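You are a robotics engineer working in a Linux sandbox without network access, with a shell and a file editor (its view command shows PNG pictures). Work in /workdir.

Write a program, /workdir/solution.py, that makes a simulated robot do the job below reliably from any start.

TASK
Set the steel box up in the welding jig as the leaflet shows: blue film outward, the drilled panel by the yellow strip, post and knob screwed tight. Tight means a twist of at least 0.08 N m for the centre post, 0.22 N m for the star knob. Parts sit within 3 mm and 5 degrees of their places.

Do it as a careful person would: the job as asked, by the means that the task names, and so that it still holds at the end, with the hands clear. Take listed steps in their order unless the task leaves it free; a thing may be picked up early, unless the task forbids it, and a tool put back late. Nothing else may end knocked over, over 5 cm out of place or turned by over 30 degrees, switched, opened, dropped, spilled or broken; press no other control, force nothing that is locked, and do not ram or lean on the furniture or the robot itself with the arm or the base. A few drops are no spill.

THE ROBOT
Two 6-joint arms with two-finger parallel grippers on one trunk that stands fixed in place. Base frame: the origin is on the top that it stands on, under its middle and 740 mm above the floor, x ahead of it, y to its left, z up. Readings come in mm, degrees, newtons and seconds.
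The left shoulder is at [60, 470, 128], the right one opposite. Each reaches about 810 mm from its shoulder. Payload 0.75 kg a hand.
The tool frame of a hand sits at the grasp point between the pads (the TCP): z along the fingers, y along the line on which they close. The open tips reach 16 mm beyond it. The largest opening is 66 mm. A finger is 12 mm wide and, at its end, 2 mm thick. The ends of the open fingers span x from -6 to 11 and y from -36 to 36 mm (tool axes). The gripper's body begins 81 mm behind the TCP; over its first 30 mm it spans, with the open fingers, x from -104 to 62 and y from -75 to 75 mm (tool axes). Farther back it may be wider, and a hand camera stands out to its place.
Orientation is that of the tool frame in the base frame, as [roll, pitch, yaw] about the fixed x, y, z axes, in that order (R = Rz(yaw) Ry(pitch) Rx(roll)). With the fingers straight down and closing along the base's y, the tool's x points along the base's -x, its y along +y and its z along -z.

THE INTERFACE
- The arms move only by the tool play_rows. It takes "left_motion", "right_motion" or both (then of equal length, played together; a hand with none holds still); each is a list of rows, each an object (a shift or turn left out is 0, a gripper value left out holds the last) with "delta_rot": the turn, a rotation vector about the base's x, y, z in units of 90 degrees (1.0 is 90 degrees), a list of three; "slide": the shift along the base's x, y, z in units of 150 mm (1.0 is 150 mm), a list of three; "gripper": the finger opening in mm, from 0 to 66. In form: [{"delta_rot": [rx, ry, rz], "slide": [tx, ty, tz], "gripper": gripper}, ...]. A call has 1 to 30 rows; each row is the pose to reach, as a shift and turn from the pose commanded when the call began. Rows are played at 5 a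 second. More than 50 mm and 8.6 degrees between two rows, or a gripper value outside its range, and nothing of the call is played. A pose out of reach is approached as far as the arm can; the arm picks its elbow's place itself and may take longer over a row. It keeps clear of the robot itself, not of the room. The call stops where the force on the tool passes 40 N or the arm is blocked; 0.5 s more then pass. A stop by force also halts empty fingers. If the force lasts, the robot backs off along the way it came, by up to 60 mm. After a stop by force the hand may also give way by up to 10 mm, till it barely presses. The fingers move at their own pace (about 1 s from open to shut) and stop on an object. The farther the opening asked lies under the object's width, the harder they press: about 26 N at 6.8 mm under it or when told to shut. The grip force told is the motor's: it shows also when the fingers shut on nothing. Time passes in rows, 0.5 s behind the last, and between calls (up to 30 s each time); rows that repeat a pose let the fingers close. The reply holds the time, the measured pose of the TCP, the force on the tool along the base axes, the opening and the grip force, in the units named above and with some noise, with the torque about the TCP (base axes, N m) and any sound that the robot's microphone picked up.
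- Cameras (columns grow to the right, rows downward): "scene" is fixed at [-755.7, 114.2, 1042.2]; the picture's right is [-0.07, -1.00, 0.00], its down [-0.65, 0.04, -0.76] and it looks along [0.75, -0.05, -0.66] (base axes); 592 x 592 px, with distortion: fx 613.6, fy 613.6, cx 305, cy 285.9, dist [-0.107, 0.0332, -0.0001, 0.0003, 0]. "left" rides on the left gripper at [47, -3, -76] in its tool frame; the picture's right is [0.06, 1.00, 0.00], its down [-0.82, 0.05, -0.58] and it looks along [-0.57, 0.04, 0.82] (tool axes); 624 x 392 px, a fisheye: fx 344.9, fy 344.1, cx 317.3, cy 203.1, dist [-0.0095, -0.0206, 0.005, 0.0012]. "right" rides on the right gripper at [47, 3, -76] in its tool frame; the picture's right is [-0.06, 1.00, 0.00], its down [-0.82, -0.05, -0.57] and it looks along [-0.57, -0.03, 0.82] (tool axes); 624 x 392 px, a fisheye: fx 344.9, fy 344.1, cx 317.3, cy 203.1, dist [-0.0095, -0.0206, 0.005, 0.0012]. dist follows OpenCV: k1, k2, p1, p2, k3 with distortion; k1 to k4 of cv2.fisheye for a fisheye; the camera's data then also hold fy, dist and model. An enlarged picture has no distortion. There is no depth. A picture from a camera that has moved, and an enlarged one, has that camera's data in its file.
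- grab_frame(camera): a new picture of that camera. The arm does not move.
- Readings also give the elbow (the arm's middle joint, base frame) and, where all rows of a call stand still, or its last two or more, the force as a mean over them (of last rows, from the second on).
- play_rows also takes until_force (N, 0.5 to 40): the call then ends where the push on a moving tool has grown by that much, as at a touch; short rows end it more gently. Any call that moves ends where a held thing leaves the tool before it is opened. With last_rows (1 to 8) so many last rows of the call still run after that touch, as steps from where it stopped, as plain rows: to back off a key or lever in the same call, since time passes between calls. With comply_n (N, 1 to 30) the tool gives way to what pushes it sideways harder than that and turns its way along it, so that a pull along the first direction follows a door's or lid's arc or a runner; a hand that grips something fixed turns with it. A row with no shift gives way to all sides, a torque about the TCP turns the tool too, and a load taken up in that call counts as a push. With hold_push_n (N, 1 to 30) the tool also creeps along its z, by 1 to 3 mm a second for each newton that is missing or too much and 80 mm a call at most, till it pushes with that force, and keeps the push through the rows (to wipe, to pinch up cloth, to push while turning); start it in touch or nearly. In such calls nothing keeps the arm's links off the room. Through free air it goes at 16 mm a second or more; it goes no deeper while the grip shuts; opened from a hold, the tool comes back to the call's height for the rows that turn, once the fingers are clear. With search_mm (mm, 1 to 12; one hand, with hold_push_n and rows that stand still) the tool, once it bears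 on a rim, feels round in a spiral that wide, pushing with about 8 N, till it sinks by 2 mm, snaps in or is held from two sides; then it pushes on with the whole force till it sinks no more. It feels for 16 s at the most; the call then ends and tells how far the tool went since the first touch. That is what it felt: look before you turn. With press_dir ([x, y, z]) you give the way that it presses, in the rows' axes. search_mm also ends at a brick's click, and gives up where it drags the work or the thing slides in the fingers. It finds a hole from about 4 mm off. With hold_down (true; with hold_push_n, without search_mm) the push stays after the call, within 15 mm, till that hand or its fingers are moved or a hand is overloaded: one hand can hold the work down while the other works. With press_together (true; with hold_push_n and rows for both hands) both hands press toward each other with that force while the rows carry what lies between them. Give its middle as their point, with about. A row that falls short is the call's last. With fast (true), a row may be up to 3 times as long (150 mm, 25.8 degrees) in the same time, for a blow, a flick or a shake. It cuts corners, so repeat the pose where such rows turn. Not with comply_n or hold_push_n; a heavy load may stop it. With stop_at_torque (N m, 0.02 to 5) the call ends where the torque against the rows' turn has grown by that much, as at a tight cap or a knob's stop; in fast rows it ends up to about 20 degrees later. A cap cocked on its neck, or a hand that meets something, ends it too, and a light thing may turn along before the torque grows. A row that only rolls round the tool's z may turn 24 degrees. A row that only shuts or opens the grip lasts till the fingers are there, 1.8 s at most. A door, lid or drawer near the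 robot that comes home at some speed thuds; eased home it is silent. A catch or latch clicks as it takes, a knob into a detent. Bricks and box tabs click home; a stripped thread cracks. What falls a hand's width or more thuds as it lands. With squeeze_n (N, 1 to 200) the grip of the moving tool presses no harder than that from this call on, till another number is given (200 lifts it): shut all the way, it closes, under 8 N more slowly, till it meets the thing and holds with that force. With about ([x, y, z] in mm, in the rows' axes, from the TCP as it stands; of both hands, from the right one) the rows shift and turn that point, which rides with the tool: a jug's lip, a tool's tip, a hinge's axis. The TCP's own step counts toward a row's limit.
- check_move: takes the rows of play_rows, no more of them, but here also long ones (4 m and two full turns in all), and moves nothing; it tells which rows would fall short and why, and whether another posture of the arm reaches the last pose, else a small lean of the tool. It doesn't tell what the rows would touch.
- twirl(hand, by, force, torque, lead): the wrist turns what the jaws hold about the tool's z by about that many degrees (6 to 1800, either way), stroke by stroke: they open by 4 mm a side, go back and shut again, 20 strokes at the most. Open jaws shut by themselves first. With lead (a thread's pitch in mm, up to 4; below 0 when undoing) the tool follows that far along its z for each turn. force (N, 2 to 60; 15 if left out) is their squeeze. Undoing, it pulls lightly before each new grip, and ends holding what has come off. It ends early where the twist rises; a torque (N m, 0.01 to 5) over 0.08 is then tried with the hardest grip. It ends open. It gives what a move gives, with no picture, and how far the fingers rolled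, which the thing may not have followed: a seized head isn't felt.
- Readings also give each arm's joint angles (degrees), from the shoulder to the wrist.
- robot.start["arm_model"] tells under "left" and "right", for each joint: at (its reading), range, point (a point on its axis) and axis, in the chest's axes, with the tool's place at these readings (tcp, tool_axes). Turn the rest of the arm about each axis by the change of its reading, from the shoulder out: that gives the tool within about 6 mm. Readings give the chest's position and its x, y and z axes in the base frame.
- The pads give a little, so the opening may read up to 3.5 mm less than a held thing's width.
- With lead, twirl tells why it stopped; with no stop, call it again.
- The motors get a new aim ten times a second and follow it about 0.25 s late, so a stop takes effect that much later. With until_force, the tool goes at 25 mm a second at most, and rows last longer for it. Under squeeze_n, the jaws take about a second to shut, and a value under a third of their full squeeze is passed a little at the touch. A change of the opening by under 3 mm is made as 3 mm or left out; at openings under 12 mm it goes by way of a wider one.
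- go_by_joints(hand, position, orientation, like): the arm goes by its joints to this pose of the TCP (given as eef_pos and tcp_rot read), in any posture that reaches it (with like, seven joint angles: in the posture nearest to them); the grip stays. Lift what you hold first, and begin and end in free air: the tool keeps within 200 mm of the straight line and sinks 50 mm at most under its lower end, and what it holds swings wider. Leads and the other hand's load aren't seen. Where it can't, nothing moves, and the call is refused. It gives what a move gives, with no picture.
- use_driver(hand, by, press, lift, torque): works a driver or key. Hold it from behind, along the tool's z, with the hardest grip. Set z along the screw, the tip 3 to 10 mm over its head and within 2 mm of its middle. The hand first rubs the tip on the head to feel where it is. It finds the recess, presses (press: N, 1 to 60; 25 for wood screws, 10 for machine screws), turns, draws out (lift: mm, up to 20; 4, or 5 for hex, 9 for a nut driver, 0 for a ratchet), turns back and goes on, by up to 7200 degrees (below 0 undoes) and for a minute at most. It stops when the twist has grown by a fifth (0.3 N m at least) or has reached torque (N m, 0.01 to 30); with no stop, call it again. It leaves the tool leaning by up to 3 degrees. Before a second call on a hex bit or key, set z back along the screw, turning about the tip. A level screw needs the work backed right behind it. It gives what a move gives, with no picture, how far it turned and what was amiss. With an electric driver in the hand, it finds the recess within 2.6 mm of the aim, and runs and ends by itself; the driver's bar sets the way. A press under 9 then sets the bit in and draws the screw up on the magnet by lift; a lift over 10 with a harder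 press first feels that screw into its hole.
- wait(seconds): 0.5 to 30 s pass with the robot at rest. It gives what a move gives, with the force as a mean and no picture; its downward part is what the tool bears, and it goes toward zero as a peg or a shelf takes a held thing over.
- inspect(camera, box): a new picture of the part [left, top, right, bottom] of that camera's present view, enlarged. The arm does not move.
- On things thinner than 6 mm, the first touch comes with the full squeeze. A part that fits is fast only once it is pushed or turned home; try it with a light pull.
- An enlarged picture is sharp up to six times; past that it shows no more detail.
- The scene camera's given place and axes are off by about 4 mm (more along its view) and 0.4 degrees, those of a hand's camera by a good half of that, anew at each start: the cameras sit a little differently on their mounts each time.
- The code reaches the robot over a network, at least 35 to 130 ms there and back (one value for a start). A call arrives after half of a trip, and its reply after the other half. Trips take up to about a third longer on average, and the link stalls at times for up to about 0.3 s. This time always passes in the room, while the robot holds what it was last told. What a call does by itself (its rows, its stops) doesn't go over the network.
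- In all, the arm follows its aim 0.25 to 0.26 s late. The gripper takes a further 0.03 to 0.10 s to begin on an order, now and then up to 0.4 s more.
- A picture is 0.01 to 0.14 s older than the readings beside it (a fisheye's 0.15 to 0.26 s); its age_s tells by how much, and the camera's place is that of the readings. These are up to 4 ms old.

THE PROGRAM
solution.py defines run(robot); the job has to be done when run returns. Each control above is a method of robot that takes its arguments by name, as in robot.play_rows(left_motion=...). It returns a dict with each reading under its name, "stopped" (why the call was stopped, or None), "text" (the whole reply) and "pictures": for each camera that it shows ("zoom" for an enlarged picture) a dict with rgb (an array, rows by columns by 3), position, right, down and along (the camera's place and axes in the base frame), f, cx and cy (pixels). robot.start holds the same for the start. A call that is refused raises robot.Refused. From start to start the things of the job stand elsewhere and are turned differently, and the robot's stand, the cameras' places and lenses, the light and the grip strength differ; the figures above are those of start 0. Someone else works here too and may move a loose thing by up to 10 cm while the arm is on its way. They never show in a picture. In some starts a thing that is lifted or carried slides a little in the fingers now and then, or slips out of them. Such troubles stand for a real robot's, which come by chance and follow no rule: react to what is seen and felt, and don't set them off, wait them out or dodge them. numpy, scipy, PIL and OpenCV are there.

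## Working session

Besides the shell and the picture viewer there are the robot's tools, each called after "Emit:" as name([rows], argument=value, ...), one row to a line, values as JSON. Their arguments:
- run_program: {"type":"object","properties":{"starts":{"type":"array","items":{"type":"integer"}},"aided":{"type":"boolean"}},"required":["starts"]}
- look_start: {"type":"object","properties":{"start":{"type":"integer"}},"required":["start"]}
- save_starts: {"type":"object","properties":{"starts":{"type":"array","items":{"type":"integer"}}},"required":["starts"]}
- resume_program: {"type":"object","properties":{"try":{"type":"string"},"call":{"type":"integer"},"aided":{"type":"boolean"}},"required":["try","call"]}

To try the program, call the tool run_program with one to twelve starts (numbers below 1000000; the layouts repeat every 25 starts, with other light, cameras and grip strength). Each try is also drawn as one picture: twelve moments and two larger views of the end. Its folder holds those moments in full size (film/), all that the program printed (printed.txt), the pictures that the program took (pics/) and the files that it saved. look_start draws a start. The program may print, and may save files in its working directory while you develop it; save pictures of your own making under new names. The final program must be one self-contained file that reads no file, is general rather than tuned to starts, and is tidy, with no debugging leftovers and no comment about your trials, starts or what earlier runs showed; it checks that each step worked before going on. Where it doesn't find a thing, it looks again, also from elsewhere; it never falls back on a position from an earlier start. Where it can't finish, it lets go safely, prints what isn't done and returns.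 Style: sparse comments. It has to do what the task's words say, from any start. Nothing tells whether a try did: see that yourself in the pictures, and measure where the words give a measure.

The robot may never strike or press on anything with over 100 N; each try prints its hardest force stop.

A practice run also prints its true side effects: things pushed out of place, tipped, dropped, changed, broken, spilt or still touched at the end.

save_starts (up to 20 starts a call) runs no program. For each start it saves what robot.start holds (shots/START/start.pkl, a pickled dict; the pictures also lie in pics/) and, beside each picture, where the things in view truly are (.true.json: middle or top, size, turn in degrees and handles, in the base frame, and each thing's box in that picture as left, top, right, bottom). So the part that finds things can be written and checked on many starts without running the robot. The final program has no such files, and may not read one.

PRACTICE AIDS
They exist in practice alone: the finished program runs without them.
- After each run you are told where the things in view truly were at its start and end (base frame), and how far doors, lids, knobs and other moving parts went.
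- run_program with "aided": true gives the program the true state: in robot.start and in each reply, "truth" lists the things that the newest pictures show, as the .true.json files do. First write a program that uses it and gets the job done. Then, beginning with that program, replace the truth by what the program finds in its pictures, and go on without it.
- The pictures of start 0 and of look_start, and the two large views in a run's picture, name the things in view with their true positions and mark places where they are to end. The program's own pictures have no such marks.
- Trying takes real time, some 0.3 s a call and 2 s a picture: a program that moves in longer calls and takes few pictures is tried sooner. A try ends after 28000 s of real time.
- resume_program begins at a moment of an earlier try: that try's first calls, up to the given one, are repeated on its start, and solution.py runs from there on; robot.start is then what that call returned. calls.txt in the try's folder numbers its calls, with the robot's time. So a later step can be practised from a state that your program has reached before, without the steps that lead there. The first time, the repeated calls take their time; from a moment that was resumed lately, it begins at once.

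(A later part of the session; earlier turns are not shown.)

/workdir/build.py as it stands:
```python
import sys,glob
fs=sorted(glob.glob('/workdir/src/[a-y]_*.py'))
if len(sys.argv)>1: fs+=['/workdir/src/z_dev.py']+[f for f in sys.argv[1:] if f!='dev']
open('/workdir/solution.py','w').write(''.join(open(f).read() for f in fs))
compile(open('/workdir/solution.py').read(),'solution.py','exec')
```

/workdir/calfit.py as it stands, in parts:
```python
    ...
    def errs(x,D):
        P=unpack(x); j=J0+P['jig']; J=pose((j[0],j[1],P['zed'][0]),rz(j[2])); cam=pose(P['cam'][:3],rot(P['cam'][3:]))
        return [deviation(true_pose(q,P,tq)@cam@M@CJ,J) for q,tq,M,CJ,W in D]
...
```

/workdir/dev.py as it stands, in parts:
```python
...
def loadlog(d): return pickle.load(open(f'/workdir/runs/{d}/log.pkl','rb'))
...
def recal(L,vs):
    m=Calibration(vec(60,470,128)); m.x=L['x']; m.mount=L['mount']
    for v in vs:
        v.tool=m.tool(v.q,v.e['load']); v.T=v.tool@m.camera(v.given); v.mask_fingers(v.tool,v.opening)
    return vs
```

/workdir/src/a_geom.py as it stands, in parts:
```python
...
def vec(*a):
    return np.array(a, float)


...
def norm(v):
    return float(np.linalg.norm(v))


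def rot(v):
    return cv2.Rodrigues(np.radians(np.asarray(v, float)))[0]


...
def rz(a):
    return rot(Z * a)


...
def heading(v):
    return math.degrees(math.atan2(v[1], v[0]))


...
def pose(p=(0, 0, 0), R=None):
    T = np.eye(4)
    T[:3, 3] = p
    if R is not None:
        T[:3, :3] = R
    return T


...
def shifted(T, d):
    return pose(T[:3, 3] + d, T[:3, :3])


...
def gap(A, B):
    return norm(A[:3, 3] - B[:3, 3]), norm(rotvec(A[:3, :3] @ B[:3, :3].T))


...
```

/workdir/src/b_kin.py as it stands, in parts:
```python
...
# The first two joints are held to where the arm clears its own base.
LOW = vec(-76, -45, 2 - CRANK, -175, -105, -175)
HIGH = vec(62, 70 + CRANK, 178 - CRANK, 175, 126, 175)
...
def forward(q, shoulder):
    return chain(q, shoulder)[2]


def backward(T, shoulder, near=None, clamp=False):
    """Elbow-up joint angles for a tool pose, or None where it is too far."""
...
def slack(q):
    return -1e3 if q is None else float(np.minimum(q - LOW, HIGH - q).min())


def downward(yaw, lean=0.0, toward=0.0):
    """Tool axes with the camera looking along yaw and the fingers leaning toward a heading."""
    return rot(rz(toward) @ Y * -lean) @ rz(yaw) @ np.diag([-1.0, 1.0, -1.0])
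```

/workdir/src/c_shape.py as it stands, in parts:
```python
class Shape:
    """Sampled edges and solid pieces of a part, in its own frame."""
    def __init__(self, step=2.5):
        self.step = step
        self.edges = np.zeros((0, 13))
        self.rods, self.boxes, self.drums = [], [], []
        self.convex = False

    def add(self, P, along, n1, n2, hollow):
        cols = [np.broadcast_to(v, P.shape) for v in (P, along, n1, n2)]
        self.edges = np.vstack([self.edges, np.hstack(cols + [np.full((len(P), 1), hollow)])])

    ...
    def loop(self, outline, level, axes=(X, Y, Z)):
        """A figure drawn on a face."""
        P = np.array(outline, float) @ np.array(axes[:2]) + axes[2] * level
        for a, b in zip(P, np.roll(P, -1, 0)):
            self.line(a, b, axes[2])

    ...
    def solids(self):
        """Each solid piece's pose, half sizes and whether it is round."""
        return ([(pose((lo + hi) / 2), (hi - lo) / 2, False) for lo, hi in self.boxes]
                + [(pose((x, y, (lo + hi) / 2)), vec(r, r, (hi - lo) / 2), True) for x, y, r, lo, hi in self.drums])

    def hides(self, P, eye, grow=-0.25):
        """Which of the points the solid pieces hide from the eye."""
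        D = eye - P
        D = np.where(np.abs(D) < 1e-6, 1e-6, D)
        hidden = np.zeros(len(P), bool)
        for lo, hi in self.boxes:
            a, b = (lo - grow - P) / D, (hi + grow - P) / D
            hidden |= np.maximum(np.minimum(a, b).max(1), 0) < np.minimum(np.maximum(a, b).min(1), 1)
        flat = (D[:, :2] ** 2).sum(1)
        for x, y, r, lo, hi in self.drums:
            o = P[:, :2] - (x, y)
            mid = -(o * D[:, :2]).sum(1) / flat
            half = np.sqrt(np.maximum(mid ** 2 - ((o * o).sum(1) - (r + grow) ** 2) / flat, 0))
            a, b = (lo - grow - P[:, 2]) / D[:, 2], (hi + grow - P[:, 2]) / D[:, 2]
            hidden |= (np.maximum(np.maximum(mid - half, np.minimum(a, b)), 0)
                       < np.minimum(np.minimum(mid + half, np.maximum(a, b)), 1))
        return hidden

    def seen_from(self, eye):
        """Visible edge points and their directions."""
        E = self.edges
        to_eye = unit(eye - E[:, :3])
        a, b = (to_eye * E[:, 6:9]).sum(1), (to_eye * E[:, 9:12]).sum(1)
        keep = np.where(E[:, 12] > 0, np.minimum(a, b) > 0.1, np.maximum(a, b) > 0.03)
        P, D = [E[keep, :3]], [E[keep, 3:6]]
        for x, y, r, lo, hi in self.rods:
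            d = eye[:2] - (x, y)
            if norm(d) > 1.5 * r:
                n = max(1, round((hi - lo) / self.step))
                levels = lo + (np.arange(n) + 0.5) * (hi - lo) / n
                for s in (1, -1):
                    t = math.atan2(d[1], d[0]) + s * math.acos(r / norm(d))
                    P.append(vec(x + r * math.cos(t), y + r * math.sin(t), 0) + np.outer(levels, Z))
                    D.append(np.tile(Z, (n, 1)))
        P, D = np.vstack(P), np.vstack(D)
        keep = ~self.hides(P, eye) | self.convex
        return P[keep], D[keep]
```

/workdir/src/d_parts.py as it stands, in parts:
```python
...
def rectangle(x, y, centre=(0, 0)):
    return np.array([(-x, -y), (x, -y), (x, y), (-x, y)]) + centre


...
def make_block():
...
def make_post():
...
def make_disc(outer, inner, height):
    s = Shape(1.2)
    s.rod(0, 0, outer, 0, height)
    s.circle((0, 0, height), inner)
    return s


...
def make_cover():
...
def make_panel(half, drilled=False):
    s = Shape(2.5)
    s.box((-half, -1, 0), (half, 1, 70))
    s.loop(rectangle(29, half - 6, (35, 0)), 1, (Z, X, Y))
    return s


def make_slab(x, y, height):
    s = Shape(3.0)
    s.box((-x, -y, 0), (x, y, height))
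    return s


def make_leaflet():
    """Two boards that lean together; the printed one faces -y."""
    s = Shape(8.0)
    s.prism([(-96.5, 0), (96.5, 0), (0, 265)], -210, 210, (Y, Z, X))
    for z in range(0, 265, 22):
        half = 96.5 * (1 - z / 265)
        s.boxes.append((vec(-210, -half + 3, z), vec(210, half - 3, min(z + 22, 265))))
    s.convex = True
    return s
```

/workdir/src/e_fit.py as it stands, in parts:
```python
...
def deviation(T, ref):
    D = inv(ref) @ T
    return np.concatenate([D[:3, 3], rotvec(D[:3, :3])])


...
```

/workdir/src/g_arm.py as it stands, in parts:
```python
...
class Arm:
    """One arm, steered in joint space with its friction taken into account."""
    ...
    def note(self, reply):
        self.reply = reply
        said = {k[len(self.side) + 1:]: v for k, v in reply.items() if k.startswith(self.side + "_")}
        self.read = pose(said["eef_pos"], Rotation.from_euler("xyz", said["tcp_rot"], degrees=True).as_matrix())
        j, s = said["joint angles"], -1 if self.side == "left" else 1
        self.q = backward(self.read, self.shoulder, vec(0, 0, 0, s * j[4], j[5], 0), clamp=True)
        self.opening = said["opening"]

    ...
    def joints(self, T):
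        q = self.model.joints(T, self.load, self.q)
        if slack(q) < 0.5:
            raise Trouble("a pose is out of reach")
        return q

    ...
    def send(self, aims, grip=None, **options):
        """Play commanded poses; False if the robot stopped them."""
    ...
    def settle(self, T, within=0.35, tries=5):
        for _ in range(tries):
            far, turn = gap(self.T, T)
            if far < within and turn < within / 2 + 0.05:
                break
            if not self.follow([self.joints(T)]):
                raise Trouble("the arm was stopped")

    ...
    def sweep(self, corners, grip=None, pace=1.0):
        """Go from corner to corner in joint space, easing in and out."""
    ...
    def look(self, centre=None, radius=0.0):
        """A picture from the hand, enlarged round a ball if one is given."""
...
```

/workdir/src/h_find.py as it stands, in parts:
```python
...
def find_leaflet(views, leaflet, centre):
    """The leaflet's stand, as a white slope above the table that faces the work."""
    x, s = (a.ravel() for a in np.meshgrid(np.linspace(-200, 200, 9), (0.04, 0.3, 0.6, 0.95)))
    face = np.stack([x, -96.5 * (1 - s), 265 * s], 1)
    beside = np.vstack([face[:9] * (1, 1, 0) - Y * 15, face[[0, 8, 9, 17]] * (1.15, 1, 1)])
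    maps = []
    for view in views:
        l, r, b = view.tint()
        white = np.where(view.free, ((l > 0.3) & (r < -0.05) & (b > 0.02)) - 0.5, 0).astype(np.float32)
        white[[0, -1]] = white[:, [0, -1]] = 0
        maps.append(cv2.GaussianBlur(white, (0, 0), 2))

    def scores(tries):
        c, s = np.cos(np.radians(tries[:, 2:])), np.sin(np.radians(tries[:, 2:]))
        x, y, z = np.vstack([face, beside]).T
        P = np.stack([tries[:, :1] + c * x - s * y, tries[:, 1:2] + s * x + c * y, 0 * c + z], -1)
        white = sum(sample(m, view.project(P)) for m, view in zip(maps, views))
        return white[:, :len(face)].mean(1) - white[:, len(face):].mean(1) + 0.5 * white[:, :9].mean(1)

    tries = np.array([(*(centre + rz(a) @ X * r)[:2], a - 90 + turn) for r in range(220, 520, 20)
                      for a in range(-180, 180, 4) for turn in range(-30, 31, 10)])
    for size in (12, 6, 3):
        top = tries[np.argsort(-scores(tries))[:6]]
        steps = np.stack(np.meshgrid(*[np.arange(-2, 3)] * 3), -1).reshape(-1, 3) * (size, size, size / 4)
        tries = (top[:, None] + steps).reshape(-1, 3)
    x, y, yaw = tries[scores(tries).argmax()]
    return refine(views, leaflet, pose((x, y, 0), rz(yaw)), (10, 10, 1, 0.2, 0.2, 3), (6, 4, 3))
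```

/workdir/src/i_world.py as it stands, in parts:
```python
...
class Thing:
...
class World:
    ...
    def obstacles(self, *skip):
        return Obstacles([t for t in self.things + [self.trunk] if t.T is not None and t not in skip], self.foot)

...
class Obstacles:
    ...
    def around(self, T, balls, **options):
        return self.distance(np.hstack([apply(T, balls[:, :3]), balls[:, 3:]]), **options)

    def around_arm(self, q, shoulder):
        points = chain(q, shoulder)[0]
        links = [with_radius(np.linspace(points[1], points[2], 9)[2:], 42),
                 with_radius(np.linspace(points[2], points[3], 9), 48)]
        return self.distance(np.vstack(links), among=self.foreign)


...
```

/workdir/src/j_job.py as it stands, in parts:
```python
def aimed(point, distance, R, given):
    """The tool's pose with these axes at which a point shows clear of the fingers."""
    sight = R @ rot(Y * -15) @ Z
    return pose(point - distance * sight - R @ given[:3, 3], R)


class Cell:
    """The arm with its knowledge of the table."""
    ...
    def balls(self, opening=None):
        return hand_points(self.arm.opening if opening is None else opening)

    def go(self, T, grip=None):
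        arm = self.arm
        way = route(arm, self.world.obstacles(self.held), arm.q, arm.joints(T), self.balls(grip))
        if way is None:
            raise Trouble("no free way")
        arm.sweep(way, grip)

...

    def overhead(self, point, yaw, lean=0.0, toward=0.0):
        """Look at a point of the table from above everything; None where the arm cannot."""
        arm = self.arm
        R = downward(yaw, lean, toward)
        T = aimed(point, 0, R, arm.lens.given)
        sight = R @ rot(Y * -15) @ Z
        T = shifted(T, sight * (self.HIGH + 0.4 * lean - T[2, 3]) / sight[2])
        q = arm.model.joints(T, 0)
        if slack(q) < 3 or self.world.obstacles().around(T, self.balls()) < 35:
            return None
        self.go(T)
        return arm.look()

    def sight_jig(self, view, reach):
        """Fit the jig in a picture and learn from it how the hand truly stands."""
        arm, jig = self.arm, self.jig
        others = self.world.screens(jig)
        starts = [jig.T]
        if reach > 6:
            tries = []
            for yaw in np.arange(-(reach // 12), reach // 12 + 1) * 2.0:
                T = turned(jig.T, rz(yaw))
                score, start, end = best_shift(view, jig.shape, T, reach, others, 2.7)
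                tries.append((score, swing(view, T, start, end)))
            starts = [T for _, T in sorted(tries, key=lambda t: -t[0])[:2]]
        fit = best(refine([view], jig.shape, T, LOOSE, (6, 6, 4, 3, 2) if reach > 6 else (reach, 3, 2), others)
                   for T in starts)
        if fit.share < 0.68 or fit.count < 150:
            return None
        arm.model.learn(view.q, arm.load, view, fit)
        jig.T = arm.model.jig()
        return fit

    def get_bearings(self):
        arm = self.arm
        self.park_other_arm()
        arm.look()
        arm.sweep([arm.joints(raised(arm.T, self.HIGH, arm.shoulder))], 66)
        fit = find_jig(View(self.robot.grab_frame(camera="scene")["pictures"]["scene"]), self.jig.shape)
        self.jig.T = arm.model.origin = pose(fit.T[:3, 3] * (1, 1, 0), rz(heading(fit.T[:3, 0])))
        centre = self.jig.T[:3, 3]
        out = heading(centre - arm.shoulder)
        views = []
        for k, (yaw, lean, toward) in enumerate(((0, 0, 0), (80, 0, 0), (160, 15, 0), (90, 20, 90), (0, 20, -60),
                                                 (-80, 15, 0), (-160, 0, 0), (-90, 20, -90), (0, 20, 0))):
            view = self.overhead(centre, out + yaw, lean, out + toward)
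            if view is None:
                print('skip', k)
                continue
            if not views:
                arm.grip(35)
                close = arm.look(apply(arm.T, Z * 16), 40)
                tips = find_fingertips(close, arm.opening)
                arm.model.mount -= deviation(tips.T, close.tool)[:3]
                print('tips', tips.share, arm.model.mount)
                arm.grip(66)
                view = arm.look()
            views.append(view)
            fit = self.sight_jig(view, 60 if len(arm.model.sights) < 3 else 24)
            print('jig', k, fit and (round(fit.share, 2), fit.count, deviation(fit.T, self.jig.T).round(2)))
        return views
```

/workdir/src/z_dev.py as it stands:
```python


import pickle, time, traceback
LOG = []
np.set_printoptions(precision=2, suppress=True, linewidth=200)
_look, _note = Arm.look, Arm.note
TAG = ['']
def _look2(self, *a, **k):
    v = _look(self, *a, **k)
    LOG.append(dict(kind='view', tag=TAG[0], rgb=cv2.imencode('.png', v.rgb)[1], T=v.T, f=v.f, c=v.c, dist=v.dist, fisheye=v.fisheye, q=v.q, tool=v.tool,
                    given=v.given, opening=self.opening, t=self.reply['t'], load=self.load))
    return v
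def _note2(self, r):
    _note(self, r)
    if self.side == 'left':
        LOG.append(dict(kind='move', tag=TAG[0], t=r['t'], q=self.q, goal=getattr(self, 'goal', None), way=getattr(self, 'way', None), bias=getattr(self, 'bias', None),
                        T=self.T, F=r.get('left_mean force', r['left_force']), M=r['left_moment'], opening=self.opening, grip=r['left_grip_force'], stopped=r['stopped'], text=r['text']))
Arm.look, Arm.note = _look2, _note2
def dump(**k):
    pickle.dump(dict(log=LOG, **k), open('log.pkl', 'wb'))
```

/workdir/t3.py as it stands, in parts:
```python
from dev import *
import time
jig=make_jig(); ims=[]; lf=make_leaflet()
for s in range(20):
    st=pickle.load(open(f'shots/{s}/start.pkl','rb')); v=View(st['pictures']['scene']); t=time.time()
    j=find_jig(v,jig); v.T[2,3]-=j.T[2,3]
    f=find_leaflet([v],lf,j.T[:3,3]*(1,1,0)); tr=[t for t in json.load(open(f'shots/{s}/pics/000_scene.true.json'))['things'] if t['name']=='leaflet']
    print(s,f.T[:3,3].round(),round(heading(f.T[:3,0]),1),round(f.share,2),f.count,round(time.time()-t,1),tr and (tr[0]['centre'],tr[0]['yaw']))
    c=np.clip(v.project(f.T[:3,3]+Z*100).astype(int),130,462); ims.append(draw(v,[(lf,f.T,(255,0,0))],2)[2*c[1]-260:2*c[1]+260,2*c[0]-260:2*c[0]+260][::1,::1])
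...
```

View /tmp/a.png

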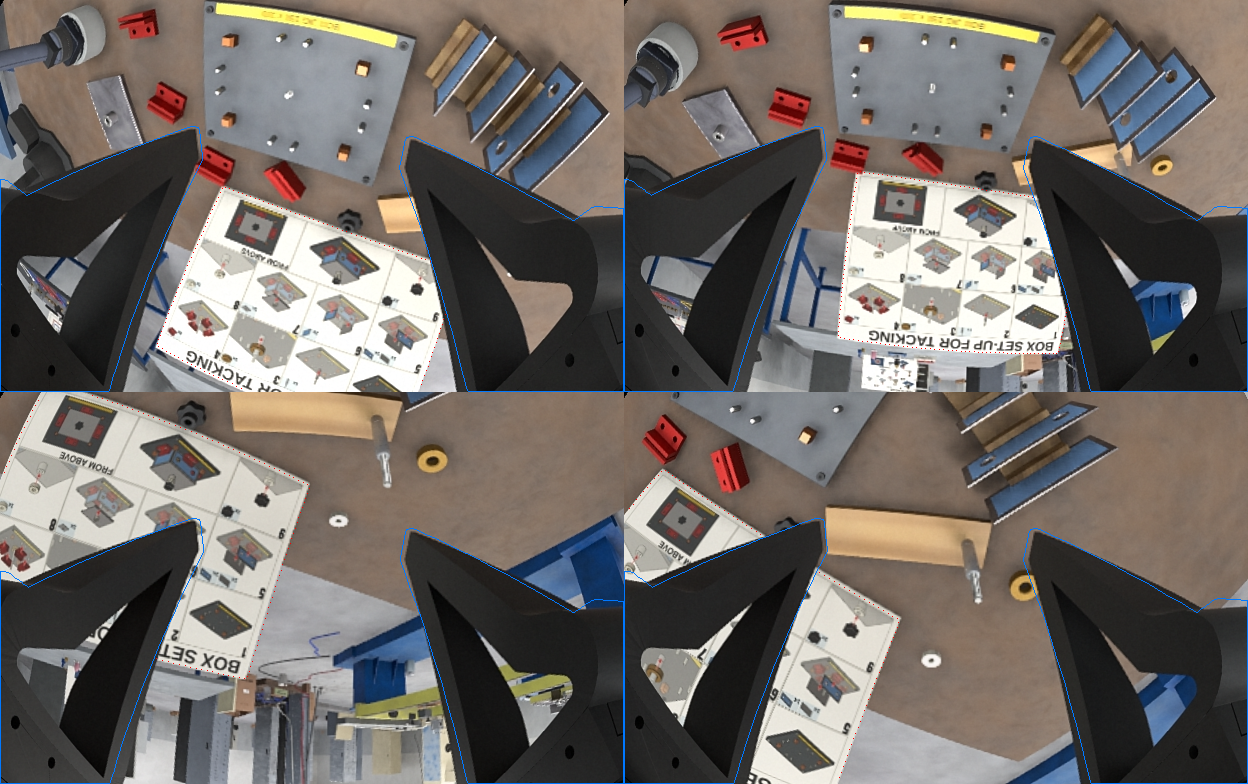

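```bash
cd /workdir && python3 - <<'E'
import re
def sub(f,a,b):
    s=open(f).read(); assert a in s,(f,a); open(f,'w').write(s.replace(a,b))
s=open('src/d_parts.py').read()
s=s[:s.index('def make_leaflet')]+'''def make_leaflet():
    """A sheet that leans back on its stand; the print faces -y."""
    s = Shape(8.0)
    face = pose((0, -22, 132), rot(X * 60))
    s.loop(rectangle(210, 150) + (0, face[:3, 1] @ face[:3, 3]), face[:3, 2] @ face[:3, 3], face[:3, :3].T)
    s.slabs += [(face @ pose(-2 * Z), vec(210, 151, 2)), (pose((0, 70, 130)), vec(210, 26, 130))]
    s.boxes.append((vec(-210, -92, 0), vec(210, 96, 4)))
    return s
'''
open('src/d_parts.py','w').write(s)
sub('src/c_shape.py','''        self.rods, self.boxes, self.drums = [], [], []
        self.convex = False
''','''        self.rods, self.boxes, self.slabs, self.drums = [], [], [], []
''')
sub('src/c_shape.py','''for lo, hi in self.boxes]
''','''for lo, hi in self.boxes]
                + [(T, half, False) for T, half in self.slabs]
''')
s=open('src/c_shape.py').read()
a=s.index('    def hides'); b=s.index('    def seen_from')
s=s[:a]+'''    def hides(self, P, eye, grow=-0.25):
        """Which of the points the solid pieces hide from the eye."""
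        hidden = np.zeros(len(P), bool)
        for T, half, is_round in self.solids():
            Q, D, half = (P - T[:3, 3]) @ T[:3, :3], (eye - P) @ T[:3, :3], half + grow
            D[np.abs(D) < 1e-6] = 1e-6
            a, b = (-half - Q) / D, (half - Q) / D
            if is_round:
                flat = (D[:, :2] ** 2).sum(1)
                mid = -(Q * D)[:, :2].sum(1) / flat
                span = np.sqrt(np.maximum(mid ** 2 - ((Q[:, :2] ** 2).sum(1) - half[0] ** 2) / flat, 0))
                a[:, :2], b[:, :2] = (mid - span)[:, None], (mid + span)[:, None]
            hidden |= np.maximum(np.minimum(a, b).max(1), 0) < np.minimum(np.maximum(a, b).min(1), 1)
        return hidden

'''+s[b:]
s=s.replace('keep = ~self.hides(P, eye) | self.convex','keep = ~self.hides(P, eye)')
open('src/c_shape.py','w').write(s)
sub('src/h_find.py','face = np.stack([x, -96.5 * (1 - s), 265 * s], 1)','face = np.stack([x, 150 * s - 97, 260 * s + 2], 1)')
sub('src/j_job.py',s0:=open('src/j_job.py').read()[open('src/j_job.py').read().index('    def overhead'):open('src/j_job.py').read().index('    def sight_jig')],'''    def overhead(self, point, yaw, lean=0.0, toward=0.0):
        """The pose above everything from which a point of the table shows; None where the arm cannot take it."""
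        arm = self.arm
        R = downward(yaw, lean, toward)
        T = aimed(point, 0, R, arm.lens.given)
        sight = R @ rot(Y * -15) @ Z
        T = shifted(T, sight * (self.HIGH - T[2, 3]) / sight[2])
        if slack(arm.model.joints(T, 0)) > 3 and self.world.obstacles().around(T, self.balls()) > 20:
            return T
        return None

    def survey_view(self, bearing, distance):
        point = self.arm.shoulder * (1, 1, 0) + rz(bearing) @ X * distance
        for lean in (0, 10, 20, 30, 40):
            for side in (0, -30, -60, 180) if lean else (0,):
                T = self.overhead(point, bearing + side % -180, lean, bearing + side)
                if T is not None:
                    self.go(T)
                    return self.arm.look()
        return None

''')
sub('src/j_job.py','''            view = self.overhead(centre, out + yaw, lean, out + toward)
            if view is None:
                print('skip', k)
                continue
''','''            T = self.overhead(centre, out + yaw, lean, out + toward)
            if T is None:
                print('skip', k)
                continue
            self.go(T)
            view = arm.look()
''')
sub('src/j_job.py',"""                print('tips', tips.share, arm.model.mount)
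""","")
sub('src/j_job.py',"""            print('jig', k, fit and (round(fit.share, 2), fit.count, deviation(fit.T, self.jig.T).round(2)))
""","""            if fit is None:
                print('no jig', k)
""")
E
cat > exp_lib.py <<'E'

def truth_world(c, robot):
    TR = {}
    def collect(r):
        for t in r.get('truth', []):
            for k in [k for k in TR if k[0] == t['name'] and (t['name'] not in ('slotted block', 'short side panel') or norm(vec(*k[1]) - t['centre']) < 30)]: del TR[k]
            TR[(t['name'], tuple(t['centre']))] = t
    collect(robot.start); collect(robot.grab_frame(camera='scene'))
    return TR, collect
def fill_world(c, TR):
    shapes = {'slotted block': make_block(), 'centre post': make_post(), 'purge ring': make_disc(21, 9, 14), 'thrust washer': make_disc(15, 5, 10), 'star knob': make_disc(21, 5, 28),
              'top cover': make_cover(), 'short side panel': make_panel(50), 'long side panel': make_panel(75), 'drilled side panel': make_panel(75), 'panel rack': make_slab(90, 40, 28),
              'peg board': make_slab(100, 32, 12), 'leaflet': make_leaflet()}
    for t in TR.values():
        th = Thing(t['name'], shapes[t['name']], pose((*t['centre'][:2], t['foot_top_z'][0]), rz(t['yaw']))); th.t = t
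        c.world.things.append(th)
E
cat > exp1.py <<'E'

def run(robot):
    c = Cell(robot); arm = c.arm; TR = {}; errs = []
    try:
        TR, collect = truth_world(c, robot)
        TAG[0] = 'calib'; c.get_bearings()
        TAG[0] = 'survey'
        for az, r in ((0, 400), (5, 640), (-20, 640), (-45, 520), (-68, 400), (-72, 620), (-95, 560), (-95, 300)):
            v = c.survey_view(az, r)
            if v is None: print('no survey', az, r); continue
            collect(robot.grab_frame(camera='left'))
            f = c.sight_jig(v, 6)
        fill_world(c, TR)
        seen = set()
        for th in sorted(c.world.things[1:], key=lambda t: heading(t.T[:3, 3] - arm.shoulder)) * CLOSE:
            if th.kind in ('leaflet',) or (th.kind in seen and th.kind != 'slotted block'): continue
            seen.add(th.kind)
            p = vec(*th.t['centre']); az = heading(p - arm.shoulder); size = max(th.t['size']) * 0.62; n = 0
            for yaw, lean in ((0, 0), (100, 0), (0, 25), (180, 30), (0, 45), (-60, 25), (180, 45), (0, 55)):
                T = aimed(p, 135 + size * .7, downward(az + yaw, lean, az), arm.lens.given)
                q = arm.model.joints(T, 0); ob = c.world.obstacles()
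                if slack(q) < 3 or ob.around(T, c.balls()) < 18 or ob.around_arm(q, arm.shoulder) < 15: continue
                try: c.go(T)
                except Trouble as e: print(th.kind, e); continue
                TAG[0] = 'close ' + th.kind + ' %d %d' % tuple(p[:2])
                e0 = gap(arm.T, T); arm.settle(T); errs.append(e0 + gap(arm.T, T)); arm.look(); arm.look(p, size * 1.15); n += 1
                if n == (1 if th.kind in ('slotted block', 'peg board', 'long side panel') else 3): break
            if not n: print('unseen', th.kind)
        if errs: print('settle', np.median(errs, 0), np.max(errs, 0))
    except Exception: traceback.print_exc(file=__import__('sys').stdout)
    dump(truth=list(TR.values()), x=arm.model.x, mount=arm.model.mount, jig=c.jig.T)
CLOSE = 1
E
python3 t3.py | cut -c1-100 | head -20; python3 build.py exp_lib.py exp1.py
```

```text
0 [599. 103.   1.] -136.8 0.9 160 0.5 ([601.0, 101.0, 133.0], -137.0)
1 [542.  82.   2.] -135.2 0.99 177 0.5 []
2 [517. -21.   1.] -137.0 0.79 140 0.5 []
3 [545.   2.  -3.] -135.3 0.84 149 0.5 []
4 [595.  65.   1.] -136.1 0.52 92 0.5 ([567.0, 30.0, 133.0], -136.0)
5 [539.  28.   1.] -135.8 0.98 174 0.7 []
6 [ 528. -134.    0.] -169.1 0.26 47 0.5 ([521.0, -5.0, 133.0], -133.0)
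7 [501.  39.   2.] -131.1 0.99 176 0.5 ([495.0, 36.0, 133.0], -131.0)
8 [591.  67.   2.] -134.2 0.99 176 0.5 []
9 [571.  34.  -3.] -135.3 0.75 133 0.5 ([572.0, 41.0, 133.0], -135.0)
10 [499.  27.   1.] -130.7 0.88 156 0.4 []
11 [546.  17.   0.] -136.9 0.79 141 0.4 ([540.0, 9.0, 133.0], -137.0)
12 [ 566. -139.    0.] 177.7 0.45 80 0.4 []
13 [503. -23.   1.] -134.8 0.93 165 0.5 []
14 [514. -25.   2.] -133.4 0.57 102 0.4 []
15 [552.  15.   1.] -135.5 0.87 155 0.4 ([552.0, 7.0, 133.0], -135.0)
16 [496.  41.   2.] -137.2 0.94 168 0.4 []
17 [522.  55.   2.] -135.0 0.97 173 0.4 []
18 [536.   7.   2.] -131.2 0.92 164 0.4 []
19 [531.  29.   2.] -135.2 1.0 178 0.4 []
```

Emit:
run_program(starts=[0,1,10,16], aided=true)

```text
start 0: the program ran to its end; ended at 47 s after 40 calls; force stops 0; side effects: none; picture: runs/010_start0/film.png
truly, at the start (base frame, mm): slotted block middle [422.0, 146.0, 14.0], turned -1.0 degrees; drilled side panel middle [454.0, 492.0, 45.0], turned -62.0 degrees; slotted block middle [344.0, 56.0, 14.0], turned -148.0 degrees; short side panel middle [413.0, 470.0, 45.0], turned -62.0 degrees; slotted block middle [92.0, 115.0, 14.0], turned 55.0 degrees; long side panel middle [495.0, 513.0, 45.0], turned -62.0 degrees; slotted block middle [214.0, 63.0, 14.0], turned -154.0 degrees; short side panel middle [373.0, 449.0, 45.0], turned -62.0 degrees; purge ring middle [659.0, 492.0, 7.0], turned 42.0 degrees; top cover middle [153.0, -81.0, 15.0], turned -31.0 degrees; thrust washer middle [778.0, 344.0, 5.0], turned 162.0 degrees; centre post middle [584.0, 421.0, 70.0], turned -106.0 degrees; star knob middle [528.0, 199.0, 12.0], turned 160.0 degrees; panel rack middle [434.0, 481.0, 14.0], turned -152.0 degrees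; peg board middle [563.0, 349.0, 12.0], turned -106.0 degrees; leaflet middle [601.0, 101.0, 133.0], turned -137.0 degrees
truly, at the end (base frame, mm): slotted block middle [422.0, 146.0, 14.0], turned -1.0 degrees; drilled side panel middle [454.0, 492.0, 45.0], turned -62.0 degrees; slotted block middle [344.0, 56.0, 14.0], turned -148.0 degrees; short side panel middle [413.0, 470.0, 45.0], turned -62.0 degrees; slotted block middle [92.0, 115.0, 14.0], turned 55.0 degrees; long side panel middle [495.0, 513.0, 45.0], turned -62.0 degrees; slotted block middle [214.0, 63.0, 14.0], turned -154.0 degrees; short side panel middle [373.0, 449.0, 45.0], turned -62.0 degrees; purge ring middle [659.0, 492.0, 7.0], turned 42.0 degrees; top cover middle [153.0, -81.0, 15.0], turned -31.0 degrees; thrust washer middle [778.0, 344.0, 5.0], turned 162.0 degrees; centre post middle [584.0, 421.0, 70.0], turned -106.0 degrees; star knob middle [528.0, 199.0, 12.0], turned 160.0 degrees
skip 3
Traceback (most recent call last):
  File "solution.py", line 1183, in run
    v = c.survey_view(az, r)
  File "solution.py", line 1085, in survey_view
    self.go(T)
    ~~~~~~~^^^
  File "solution.py", line 1058, in go
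    arm.sweep(way, grip)
    ~~~~~~~~~^^^^^^^^^^^
  File "solution.py", line 779, in sweep
    raise Trouble("the arm was stopped on its way")
<run_path>.Trouble: the arm was stopped on its way

start 1: the program ran to its end; ended at 47 s after 40 calls; force stops 0; side effects: none; picture: runs/010_start1/film.png
truly, at the start (base frame, mm): slotted block middle [187.0, 156.0, 14.0], turned 118.0 degrees; drilled side panel middle [518.0, 503.0, 45.0], turned -38.0 degrees; slotted block middle [357.0, 157.0, 14.0], turned 110.0 degrees; short side panel middle [490.0, 466.0, 45.0], turned -38.0 degrees; slotted block middle [457.0, 232.0, 14.0], turned 146.0 degrees; long side panel middle [547.0, 539.0, 45.0], turned -38.0 degrees; slotted block middle [86.0, 54.0, 14.0], turned -88.0 degrees; short side panel middle [462.0, 430.0, 45.0], turned -38.0 degrees; purge ring middle [668.0, 338.0, 7.0], turned 56.0 degrees; top cover middle [254.0, -26.0, 15.0], turned 135.0 degrees; thrust washer middle [707.0, 671.0, 5.0], turned 132.0 degrees; centre post middle [696.0, 479.0, 70.0], turned -139.0 degrees; star knob middle [538.0, 365.0, 15.0], turned 174.0 degrees; panel rack middle [504.0, 484.0, 14.0], turned -128.0 degrees; peg board middle [639.0, 430.0, 12.0], turned -139.0 degrees
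truly, at the end (base frame, mm): slotted block middle [187.0, 156.0, 14.0], turned 118.0 degrees; drilled side panel middle [518.0, 503.0, 45.0], turned -38.0 degrees; slotted block middle [357.0, 157.0, 14.0], turned 110.0 degrees; short side panel middle [490.0, 466.0, 45.0], turned -38.0 degrees; slotted block middle [457.0, 232.0, 14.0], turned 146.0 degrees; long side panel middle [547.0, 539.0, 45.0], turned -38.0 degrees; slotted block middle [86.0, 54.0, 14.0], turned -88.0 degrees; short side panel middle [462.0, 430.0, 45.0], turned -38.0 degrees; purge ring middle [668.0, 338.0, 7.0], turned 56.0 degrees; top cover middle [254.0, -26.0, 15.0], turned 135.0 degrees; thrust washer middle [707.0, 671.0, 5.0], turned 132.0 degrees; centre post middle [696.0, 479.0, 70.0], turned -139.0 degrees; star knob middle [538.0, 365.0, 15.0], turned 174.0 degrees; leaflet middle [544.0, 93.0, 133.0], turned -135.0 degrees
skip 8
Traceback (most recent call last):
  File "solution.py", line 1183, in run
    v = c.survey_view(az, r)
  File "solution.py", line 1085, in survey_view
    self.go(T)
    ~~~~~~~^^^
  File "solution.py", line 1058, in go
    arm.sweep(way, grip)
    ~~~~~~~~~^^^^^^^^^^^
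  File "solution.py", line 779, in sweep
    raise Trouble("the arm was stopped on its way")
<run_path>.Trouble: the arm was stopped on its way

start 10: the program ran to its end; ended at 240 s after 220 calls; force stops 0; side effects: none; picture: runs/010_start10/film.png
truly, at the start (base frame, mm): slotted block middle [90.0, 65.0, 14.0], turned 49.0 degrees; drilled side panel middle [439.0, 519.0, 45.0], turned -48.0 degrees; slotted block middle [201.0, 1.0, 14.0], turned 142.0 degrees; short side panel middle [404.0, 488.0, 45.0], turned -48.0 degrees; slotted block middle [272.0, 41.0, 14.0], turned -33.0 degrees; long side panel middle [473.0, 549.0, 45.0], turned -48.0 degrees; slotted block middle [69.0, 210.0, 14.0], turned 13.0 degrees; short side panel middle [370.0, 458.0, 45.0], turned -48.0 degrees; purge ring middle [706.0, 315.0, 7.0], turned 18.0 degrees; top cover middle [144.0, -175.0, 15.0], turned 5.0 degrees; thrust washer middle [521.0, 610.0, 5.0], turned 76.0 degrees; centre post middle [626.0, 411.0, 70.0], turned -151.0 degrees; star knob middle [472.0, 338.0, 24.0], turned -165.0 degrees; panel rack middle [421.0, 504.0, 14.0], turned -138.0 degrees; peg board middle [560.0, 374.0, 12.0], turned -151.0 degrees
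truly, at the end (base frame, mm): slotted block middle [90.0, 65.0, 14.0], turned 49.0 degrees; drilled side panel middle [439.0, 519.0, 45.0], turned -48.0 degrees; slotted block middle [201.0, 1.0, 14.0], turned 142.0 degrees; short side panel middle [404.0, 488.0, 45.0], turned -48.0 degrees; slotted block middle [272.0, 41.0, 14.0], turned -33.0 degrees; long side panel middle [473.0, 549.0, 45.0], turned -48.0 degrees; slotted block middle [69.0, 210.0, 14.0], turned 13.0 degrees; short side panel middle [370.0, 458.0, 45.0], turned -48.0 degrees; purge ring middle [706.0, 315.0, 7.0], turned 18.0 degrees; top cover middle [144.0, -175.0, 15.0], turned 5.0 degrees; thrust washer middle [521.0, 610.0, 5.0], turned 76.0 degrees; centre post middle [626.0, 411.0, 70.0], turned -151.0 degrees; star knob middle [472.0, 338.0, 24.0], turned -165.0 degrees; panel rack middle [421.0, 504.0, 14.0], turned -138.0 degrees; peg board middle [560.0, 374.0, 12.0], turned -151.0 degrees
skip 3
unseen slotted block
unseen slotted block
unseen top cover
settle [3.68 0.58 1.42 0.28] [6.99 1.09 4.41 0.56]

start 16: the program ran to its end; ended at 46 s after 38 calls; force stops 0; side effects: none; picture: runs/010_start16/film.png
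truly, at the start (base frame, mm): slotted block middle [36.0, 238.0, 14.0], turned -102.0 degrees; drilled side panel middle [475.0, 572.0, 45.0], turned -37.0 degrees; slotted block middle [396.0, 188.0, 14.0], turned 123.0 degrees; short side panel middle [447.0, 535.0, 45.0], turned -37.0 degrees; slotted block middle [241.0, 81.0, 14.0], turned 0.0 degrees; long side panel middle [502.0, 608.0, 45.0], turned -37.0 degrees; slotted block middle [113.0, 161.0, 14.0], turned 100.0 degrees; short side panel middle [420.0, 498.0, 45.0], turned -37.0 degrees; purge ring middle [513.0, 271.0, 13.0], turned 127.0 degrees; top cover middle [166.0, -172.0, 15.0], turned -67.0 degrees; thrust washer middle [727.0, 433.0, 5.0], turned -26.0 degrees; centre post middle [602.0, 445.0, 70.0], turned -126.0 degrees; star knob middle [459.0, 313.0, 15.0], turned 23.0 degrees; panel rack middle [461.0, 553.0, 14.0], turned -127.0 degrees; peg board middle [558.0, 384.0, 12.0], turned -126.0 degrees
truly, at the end (base frame, mm): slotted block middle [36.0, 238.0, 14.0], turned -102.0 degrees; drilled side panel middle [475.0, 572.0, 45.0], turned -37.0 degrees; slotted block middle [396.0, 188.0, 14.0], turned 123.0 degrees; short side panel middle [447.0, 535.0, 45.0], turned -37.0 degrees; slotted block middle [241.0, 81.0, 14.0], turned 0.0 degrees; long side panel middle [502.0, 608.0, 45.0], turned -37.0 degrees; slotted block middle [113.0, 161.0, 14.0], turned 100.0 degrees; short side panel middle [420.0, 498.0, 45.0], turned -37.0 degrees; purge ring middle [513.0, 271.0, 13.0], turned 127.0 degrees; top cover middle [166.0, -172.0, 15.0], turned -67.0 degrees; thrust washer middle [727.0, 433.0, 5.0], turned -26.0 degrees; centre post middle [602.0, 445.0, 70.0], turned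 -126.0 degrees; star knob middle [459.0, 313.0, 15.0], turned 23.0 degrees; leaflet middle [495.0, 44.0, 133.0], turned -137.0 degrees
skip 3
skip 8
Traceback (most recent call last):
  File "solution.py", line 1183, in run
    v = c.survey_view(az, r)
  File "solution.py", line 1085, in survey_view
    self.go(T)
    ~~~~~~~^^^
  File "solution.py", line 1058, in go
    arm.sweep(way, grip)
    ~~~~~~~~~^^^^^^^^^^^
  File "solution.py", line 779, in sweep
    raise Trouble("the arm was stopped on its way")
<run_path>.Trouble: the arm was stopped on its way
```

```bash
cd /workdir && cat > t7.py <<'E'
from dev import *
for d in ('010_start0','010_start1','010_start16'):
    L=loadlog(d); m=[e for e in L['log'] if e['kind']=='move']
    print(d,m[-2]['q'],m[-1]['q'],m[-1]['goal'],m[-1]['stopped'],m[-1]['text'][:260])
L=loadlog('010_start10'); m=[e for e in L['log'] if e['kind']=='move' and e['tag'].startswith('close')]
for e in m[10:45]: print(round(e['t'],1),e['q']-e['goal'],e['way'],e['bias'])
E
python3 t7.py
```

```text
010_start0 [-67.69  10.43  64.57  -0.16 103.71   2.57] [-71.96  48.98   5.26  -0.34 114.96   3.04] [-72.01  45.74  11.59  -0.17 111.48   2.51] None t: 46.5
left_eef_pos: [217.3, -16.8, 307.9]
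left_tcp_rot: [179.7, 10.8, 104.8]
left_force: [-0.8, 4.5, -1.7]
left_moment: [-0.07, -0.03, 0.01]
left_opening: 66.0
left_grip_force: 0.1
left_joint angles: [72.0, 37.4, 0.0, 17.1, 0.3, 114.6, -3.1]
left_elbow: [130
010_start1 [-66.93   9.75  65.41   0.09 102.64   0.29] [-71.72  48.82   4.66   0.   115.32  -0.02] [-71.57  45.85  10.51   0.18 111.59  -0.29] None t: 46.7
left_eef_pos: [220.1, -14.5, 312.1]
left_tcp_rot: [-180.0, 11.2, 108.3]
left_force: [-0.7, 0.5, -0.9]
left_moment: [0.06, 0.05, -0.05]
left_opening: 66.0
left_grip_force: 0.0
left_joint angles: [71.7, 39.0, 0.0, 13.0, -0.1, 116.8, 0.0]
left_elbow: [134
010_start16 [-67.03   9.42  65.33   3.12 104.1   -0.38] [-71.52  47.85   6.6    3.2  115.71  -0.8 ] [-71.37  44.79  12.62   3.   112.39  -0.82] None t: 46.4
left_eef_pos: [229.5, -5.7, 311.2]
left_tcp_rot: [177.5, 9.9, 110.7]
left_force: [-0.8, 5.2, -2.2]
left_moment: [-0.04, 0.05, -0.03]
left_opening: 66.0
left_grip_force: 0.1
left_joint angles: [71.5, 36.7, 0.0, 17.7, -3.2, 115.8, 0.7]
left_elbow: [132.1
74.8 [-0.1  -0.08 -0.04  0.18  0.11 -0.01] [-1.  1.  1.  1. -1.  1.] [-0.11  1.11  0.27 -0.06  0.78 -0.16]
78.0 [ 0.44 -0.62  1.19 -0.03 -0.89  0.46] [ 1. -1.  1.  1. -1.  1.] [-0.21  1.03  0.23  0.12  0.88 -0.17]
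79.0 [-0.27 -0.3  -0.39  0.04  0.5  -0.12] [-1.  1. -1.  1.  1. -1.] [ 0.23  0.41  1.4   0.09 -0.01  0.29]
80.0 [ 0.07 -0.02  0.01 -0.05 -0.28 -0.18] [ 1.  1.  1.  1. -1.  1.] [-0.04  0.11  1.01  0.14  0.49  0.16]
81.1 [ 0.    0.2   0.01 -0.07  0.29 -0.03] [-1.  1.  1.  1.  1.  1.] [ 0.03  0.09  1.02  0.08  0.21 -0.02]
82.1 [-0.06  0.22  0.01  0.04  0.08 -0.02] [-1. -1.  1.  1. -1.  1.] [ 0.03  0.29  1.03  0.01  0.5  -0.04]
83.2 [-0.04  0.22 -0.03  0.04  0.12 -0.  ] [ 1. -1.  1.  1. -1.  1.] [-0.03  0.51  1.03  0.06  0.58 -0.06]
87.3 [ 0.25  0.03 -0.38 -0.06 -0.37  0.31] [ 1. -1.  1.  1. -1. -1.] [-0.07  0.72  1.    0.1   0.7  -0.07]
88.3 [-0.18 -0.16  0.02 -0.06 -0.06 -0.03] [-1. -1.  1.  1.  1. -1.] [0.18 0.75 0.62 0.04 0.33 0.24]
89.4 [-0.07 -0.21  0.22 -0.2  -0.03 -0.08] [ 1.  1.  1.  1.  1. -1.] [-0.    0.6   0.63 -0.03  0.27  0.21]
90.4 [ 0.01 -0.19 -0.02 -0.09  0.11 -0.13] [ 1.  1. -1.  1.  1. -1.] [-0.07  0.38  0.85 -0.23  0.24  0.14]
91.4 [ 0.01 -0.14 -0.05  0.06 -0.09 -0.18] [ 1.  1. -1.  1. -1.  1.] [-0.06  0.2   0.83 -0.32  0.35  0.01]
92.5 [ 0.12 -0.02 -0.02  0.11  0.14  0.51] [1. 1. 1. 1. 1. 1.] [-0.05  0.05  0.78 -0.26  0.26 -0.17]
96.7 [-0.35  0.37 -0.4   0.58  0.71 -0.94] [-1. -1.  1.  1. -1.  1.] [ 0.07  0.03  0.77 -0.15  0.41  0.34]
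97.7 [ 0.13 -0.07 -0.05 -0.54 -0.03  0.38] [ 1. -1.  1. -1. -1.  1.] [-0.29  0.4   0.37  0.43  1.12 -0.6 ]
98.7 [ 0.07 -0.13  0.46  0.21 -0.38  0.17] [-1.  1.  1.  1. -1. -1.] [-0.15  0.33  0.32 -0.11  1.09 -0.21]
99.7 [ 0.05 -0.14  0.05 -0.22  0.14  0.14] [-1.  1. -1. -1.  1. -1.] [-0.08  0.2   0.77  0.1   0.71 -0.04]
100.8 [-0.03 -0.05 -0.44  0.26  0.35 -0.21] [-1.  1. -1.  1. -1. -1.] [-0.04  0.06  0.82 -0.12  0.85  0.11]
101.8 [ 0.    0.    0.03 -0.24 -0.28  0.2 ] [ 1.  1.  1. -1. -1.  1.] [-0.06  0.01  0.38  0.14  1.2  -0.1 ]
104.8 [-0.03  0.5   0.09  0.19 -0.12 -0.57] [ 1.  1. -1. -1.  1.  1.] [-0.06  0.01  0.41 -0.1   0.92  0.1 ]
105.8 [-0.06  0.53 -0.26  0.1   0.23 -0.13] [ 1. -1. -1. -1.  1.  1.] [-0.09  0.51  0.5   0.09  0.8  -0.47]
106.8 [ 0.01  0.42  0.29 -0.05 -0.27  0.05] [ 1. -1.  1. -1. -1.  1.] [-0.15  1.04  0.24  0.19  1.02 -0.6 ]
107.8 [-0.01  0.43 -0.45  0.26  0.3   0.06] [ 1. -1. -1. -1.  1.  1.] [-0.14  1.46  0.52  0.14  0.76 -0.55]
108.9 [-0.02 -0.33  0.38 -0.02 -0.5   0.07] [ 1. -1.  1. -1. -1.  1.] [-0.15  1.83  0.07  0.4   1.06 -0.49]
109.9 [ 0.01 -0.23 -0.43 -0.13  0.75  0.16] [ 1.  1. -1. -1.  1.  1.] [-0.18  1.5   0.46  0.38  0.56 -0.42]
113.7 [ 0.21 -0.23  0.52 -0.37 -0.47  0.59] [ 1. -1.  1. -1.  1. -1.] [-0.17  1.27  0.02  0.25  1.31 -0.26]
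114.7 [-0.06 -0.17 -0.31  0.21  0.03 -0.26] [-1.  1. -1.  1.  1. -1.] [ 0.03  1.04  0.54 -0.12  0.83  0.32]
115.7 [ 0.01 -0.28  0.47 -0.09 -0.34 -0.21] [ 1.  1.  1. -1.  1.  1.] [-0.03  0.87  0.24  0.1   0.86  0.07]
116.8 [ 0.15  0.07 -0.26 -0.17  0.21  0.46] [ 1.  1. -1.  1.  1.  1.] [-0.02  0.6   0.71  0.    0.52 -0.14]
117.8 [ 0.14  0.04 -0.19 -0.17  0.08  0.45] [-1. -1.  1.  1. -1. -1.] [ 0.13  0.67  0.45 -0.17  0.74  0.32]
118.9 [-0.27  0.11  0.13  0.39 -0.26 -0.58] [-1. -1.  1.  1. -1. -1.] [ 0.27  0.71  0.25 -0.34  0.81  0.76]
121.0 [-0.12  0.02  0.24  0.04  0.27 -0.31] [ 1. -1.  1. -1. -1.  1.] [0.   0.82 0.38 0.05 0.55 0.18]
122.1 [ 0.19  0.03 -0.21 -0.34  0.3   0.18] [ 1. -1. -1. -1. -1.  1.] [-0.12  0.84  0.63  0.08  0.82 -0.13]
123.1 [-0.07 -0.15  0.12  0.39 -0.24 -0.02] [-1. -1.  1.  1. -1. -1.] [ 0.08  0.87  0.41 -0.26  1.13  0.05]
124.2 [ 0.11 -0.16  0.08 -0.22  0.01  0.12] [ 1.  1. -1. -1.  1. -1.] [0.   0.72 0.53 0.13 0.89 0.03]
```

```bash
cd /workdir && sed -i 's/^LOW = vec(-76, -45, 2 - CRANK,/LOW = vec(-76, -45, 17,/' src/b_kin.py && cat > exp3.py <<'E'

def run(robot):
    arm = Arm(robot, 'left'); D = []
    rng = np.random.default_rng(1)
    try:
        for T in (pose((300, 300, 300), downward(-40)), pose((620, 470, 300), downward(0, 25, 0))):
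            q0 = backward(T, arm.shoulder); arm.sweep([q0])
            seq = np.concatenate([np.arange(0, 1.21, .1), np.arange(1.1, -1.21, -.1), np.arange(-1.1, 0.01, .1)])
            seq = [np.ones(6) * s for s in seq] + [rng.normal(size=6) * .6 for _ in range(30)]
            for d in seq:
                arm.send([forward(q0 + d, arm.shoulder)] * 2); D.append((q0, d, arm.q - q0, arm.reply['t']))
            for k in range(3):
                arm.note(robot.wait(seconds=1)); D.append((q0, d, arm.q - q0, arm.reply['t']))
    except Exception: traceback.print_exc(file=__import__('sys').stdout)
    dump(D=D)
E
python3 build.py exp3.py
```

```text
(no output)
```

Emit:
run_program(starts=[10,0])

```text
start 10: the program ran to its end; ended at 180 s after 166 calls; force stops 0; side effects: none; picture: runs/011_start10/film.png
truly, at the start (base frame, mm): slotted block middle [90.0, 65.0, 14.0], turned 49.0 degrees; drilled side panel middle [439.0, 519.0, 45.0], turned -48.0 degrees; slotted block middle [201.0, 1.0, 14.0], turned 142.0 degrees; short side panel middle [404.0, 488.0, 45.0], turned -48.0 degrees; slotted block middle [272.0, 41.0, 14.0], turned -33.0 degrees; long side panel middle [473.0, 549.0, 45.0], turned -48.0 degrees; slotted block middle [69.0, 210.0, 14.0], turned 13.0 degrees; short side panel middle [370.0, 458.0, 45.0], turned -48.0 degrees; purge ring middle [706.0, 315.0, 7.0], turned 18.0 degrees; top cover middle [144.0, -175.0, 15.0], turned 5.0 degrees; thrust washer middle [521.0, 610.0, 5.0], turned 76.0 degrees; centre post middle [626.0, 411.0, 70.0], turned -151.0 degrees; star knob middle [472.0, 338.0, 24.0], turned -165.0 degrees; panel rack middle [421.0, 504.0, 14.0], turned -138.0 degrees; peg board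 middle [560.0, 374.0, 12.0], turned -151.0 degrees
truly, at the end (base frame, mm): slotted block middle [90.0, 65.0, 14.0], turned 49.0 degrees; drilled side panel middle [439.0, 519.0, 45.0], turned -48.0 degrees; slotted block middle [201.0, 1.0, 14.0], turned 142.0 degrees; short side panel middle [404.0, 488.0, 45.0], turned -48.0 degrees; slotted block middle [272.0, 41.0, 14.0], turned -33.0 degrees; long side panel middle [473.0, 549.0, 45.0], turned -48.0 degrees; slotted block middle [69.0, 210.0, 14.0], turned 13.0 degrees; short side panel middle [370.0, 458.0, 45.0], turned -48.0 degrees; purge ring middle [706.0, 315.0, 7.0], turned 18.0 degrees; top cover middle [144.0, -175.0, 15.0], turned 5.0 degrees; thrust washer middle [521.0, 610.0, 5.0], turned 76.0 degrees; centre post middle [626.0, 411.0, 70.0], turned -151.0 degrees; star knob middle [472.0, 338.0, 24.0], turned -165.0 degrees; peg board middle [560.0, 374.0, 12.0], turned -151.0 degrees; panel rack middle [421.0, 504.0, 14.0], turned -138.0 degrees

start 0: the program ran to its end; ended at 165 s after 166 calls; force stops 0; side effects: none; picture: runs/011_start0/film.png
truly, at the start (base frame, mm): slotted block middle [422.0, 146.0, 14.0], turned -1.0 degrees; drilled side panel middle [454.0, 492.0, 45.0], turned -62.0 degrees; slotted block middle [344.0, 56.0, 14.0], turned -148.0 degrees; short side panel middle [413.0, 470.0, 45.0], turned -62.0 degrees; slotted block middle [92.0, 115.0, 14.0], turned 55.0 degrees; long side panel middle [495.0, 513.0, 45.0], turned -62.0 degrees; slotted block middle [214.0, 63.0, 14.0], turned -154.0 degrees; short side panel middle [373.0, 449.0, 45.0], turned -62.0 degrees; purge ring middle [659.0, 492.0, 7.0], turned 42.0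 degrees; top cover middle [153.0, -81.0, 15.0], turned -31.0 degrees; thrust washer middle [778.0, 344.0, 5.0], turned 162.0 degrees; centre post middle [584.0, 421.0, 70.0], turned -106.0 degrees; star knob middle [528.0, 199.0, 12.0], turned 160.0 degrees; panel rack middle [434.0, 481.0, 14.0], turned -152.0 degrees; peg board middle [563.0, 349.0, 12.0], turned -106.0 degrees; leaflet middle [601.0, 101.0, 133.0], turned -137.0 degrees
truly, at the end (base frame, mm): slotted block middle [422.0, 146.0, 14.0], turned -1.0 degrees; drilled side panel middle [454.0, 492.0, 45.0], turned -62.0 degrees; slotted block middle [344.0, 56.0, 14.0], turned -148.0 degrees; short side panel middle [413.0, 470.0, 45.0], turned -62.0 degrees; slotted block middle [92.0, 115.0, 14.0], turned 55.0 degrees; long side panel middle [495.0, 513.0, 45.0], turned -62.0 degrees; slotted block middle [214.0, 63.0, 14.0], turned -154.0 degrees; short side panel middle [373.0, 449.0, 45.0], turned -62.0 degrees; purge ring middle [659.0, 492.0, 7.0], turned 42.0 degrees; top cover middle [153.0, -81.0, 15.0], turned -31.0 degrees; thrust washer middle [778.0, 344.0, 5.0], turned 162.0 degrees; centre post middle [584.0, 421.0, 70.0], turned -106.0 degrees; star knob middle [528.0, 199.0, 12.0], turned 160.0 degrees; peg board middle [563.0, 349.0, 12.0], turned -106.0 degrees; panel rack middle [434.0, 481.0, 14.0], turned -152.0 degrees; leaflet middle [601.0, 101.0, 133.0], turned -137.0 degrees
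```

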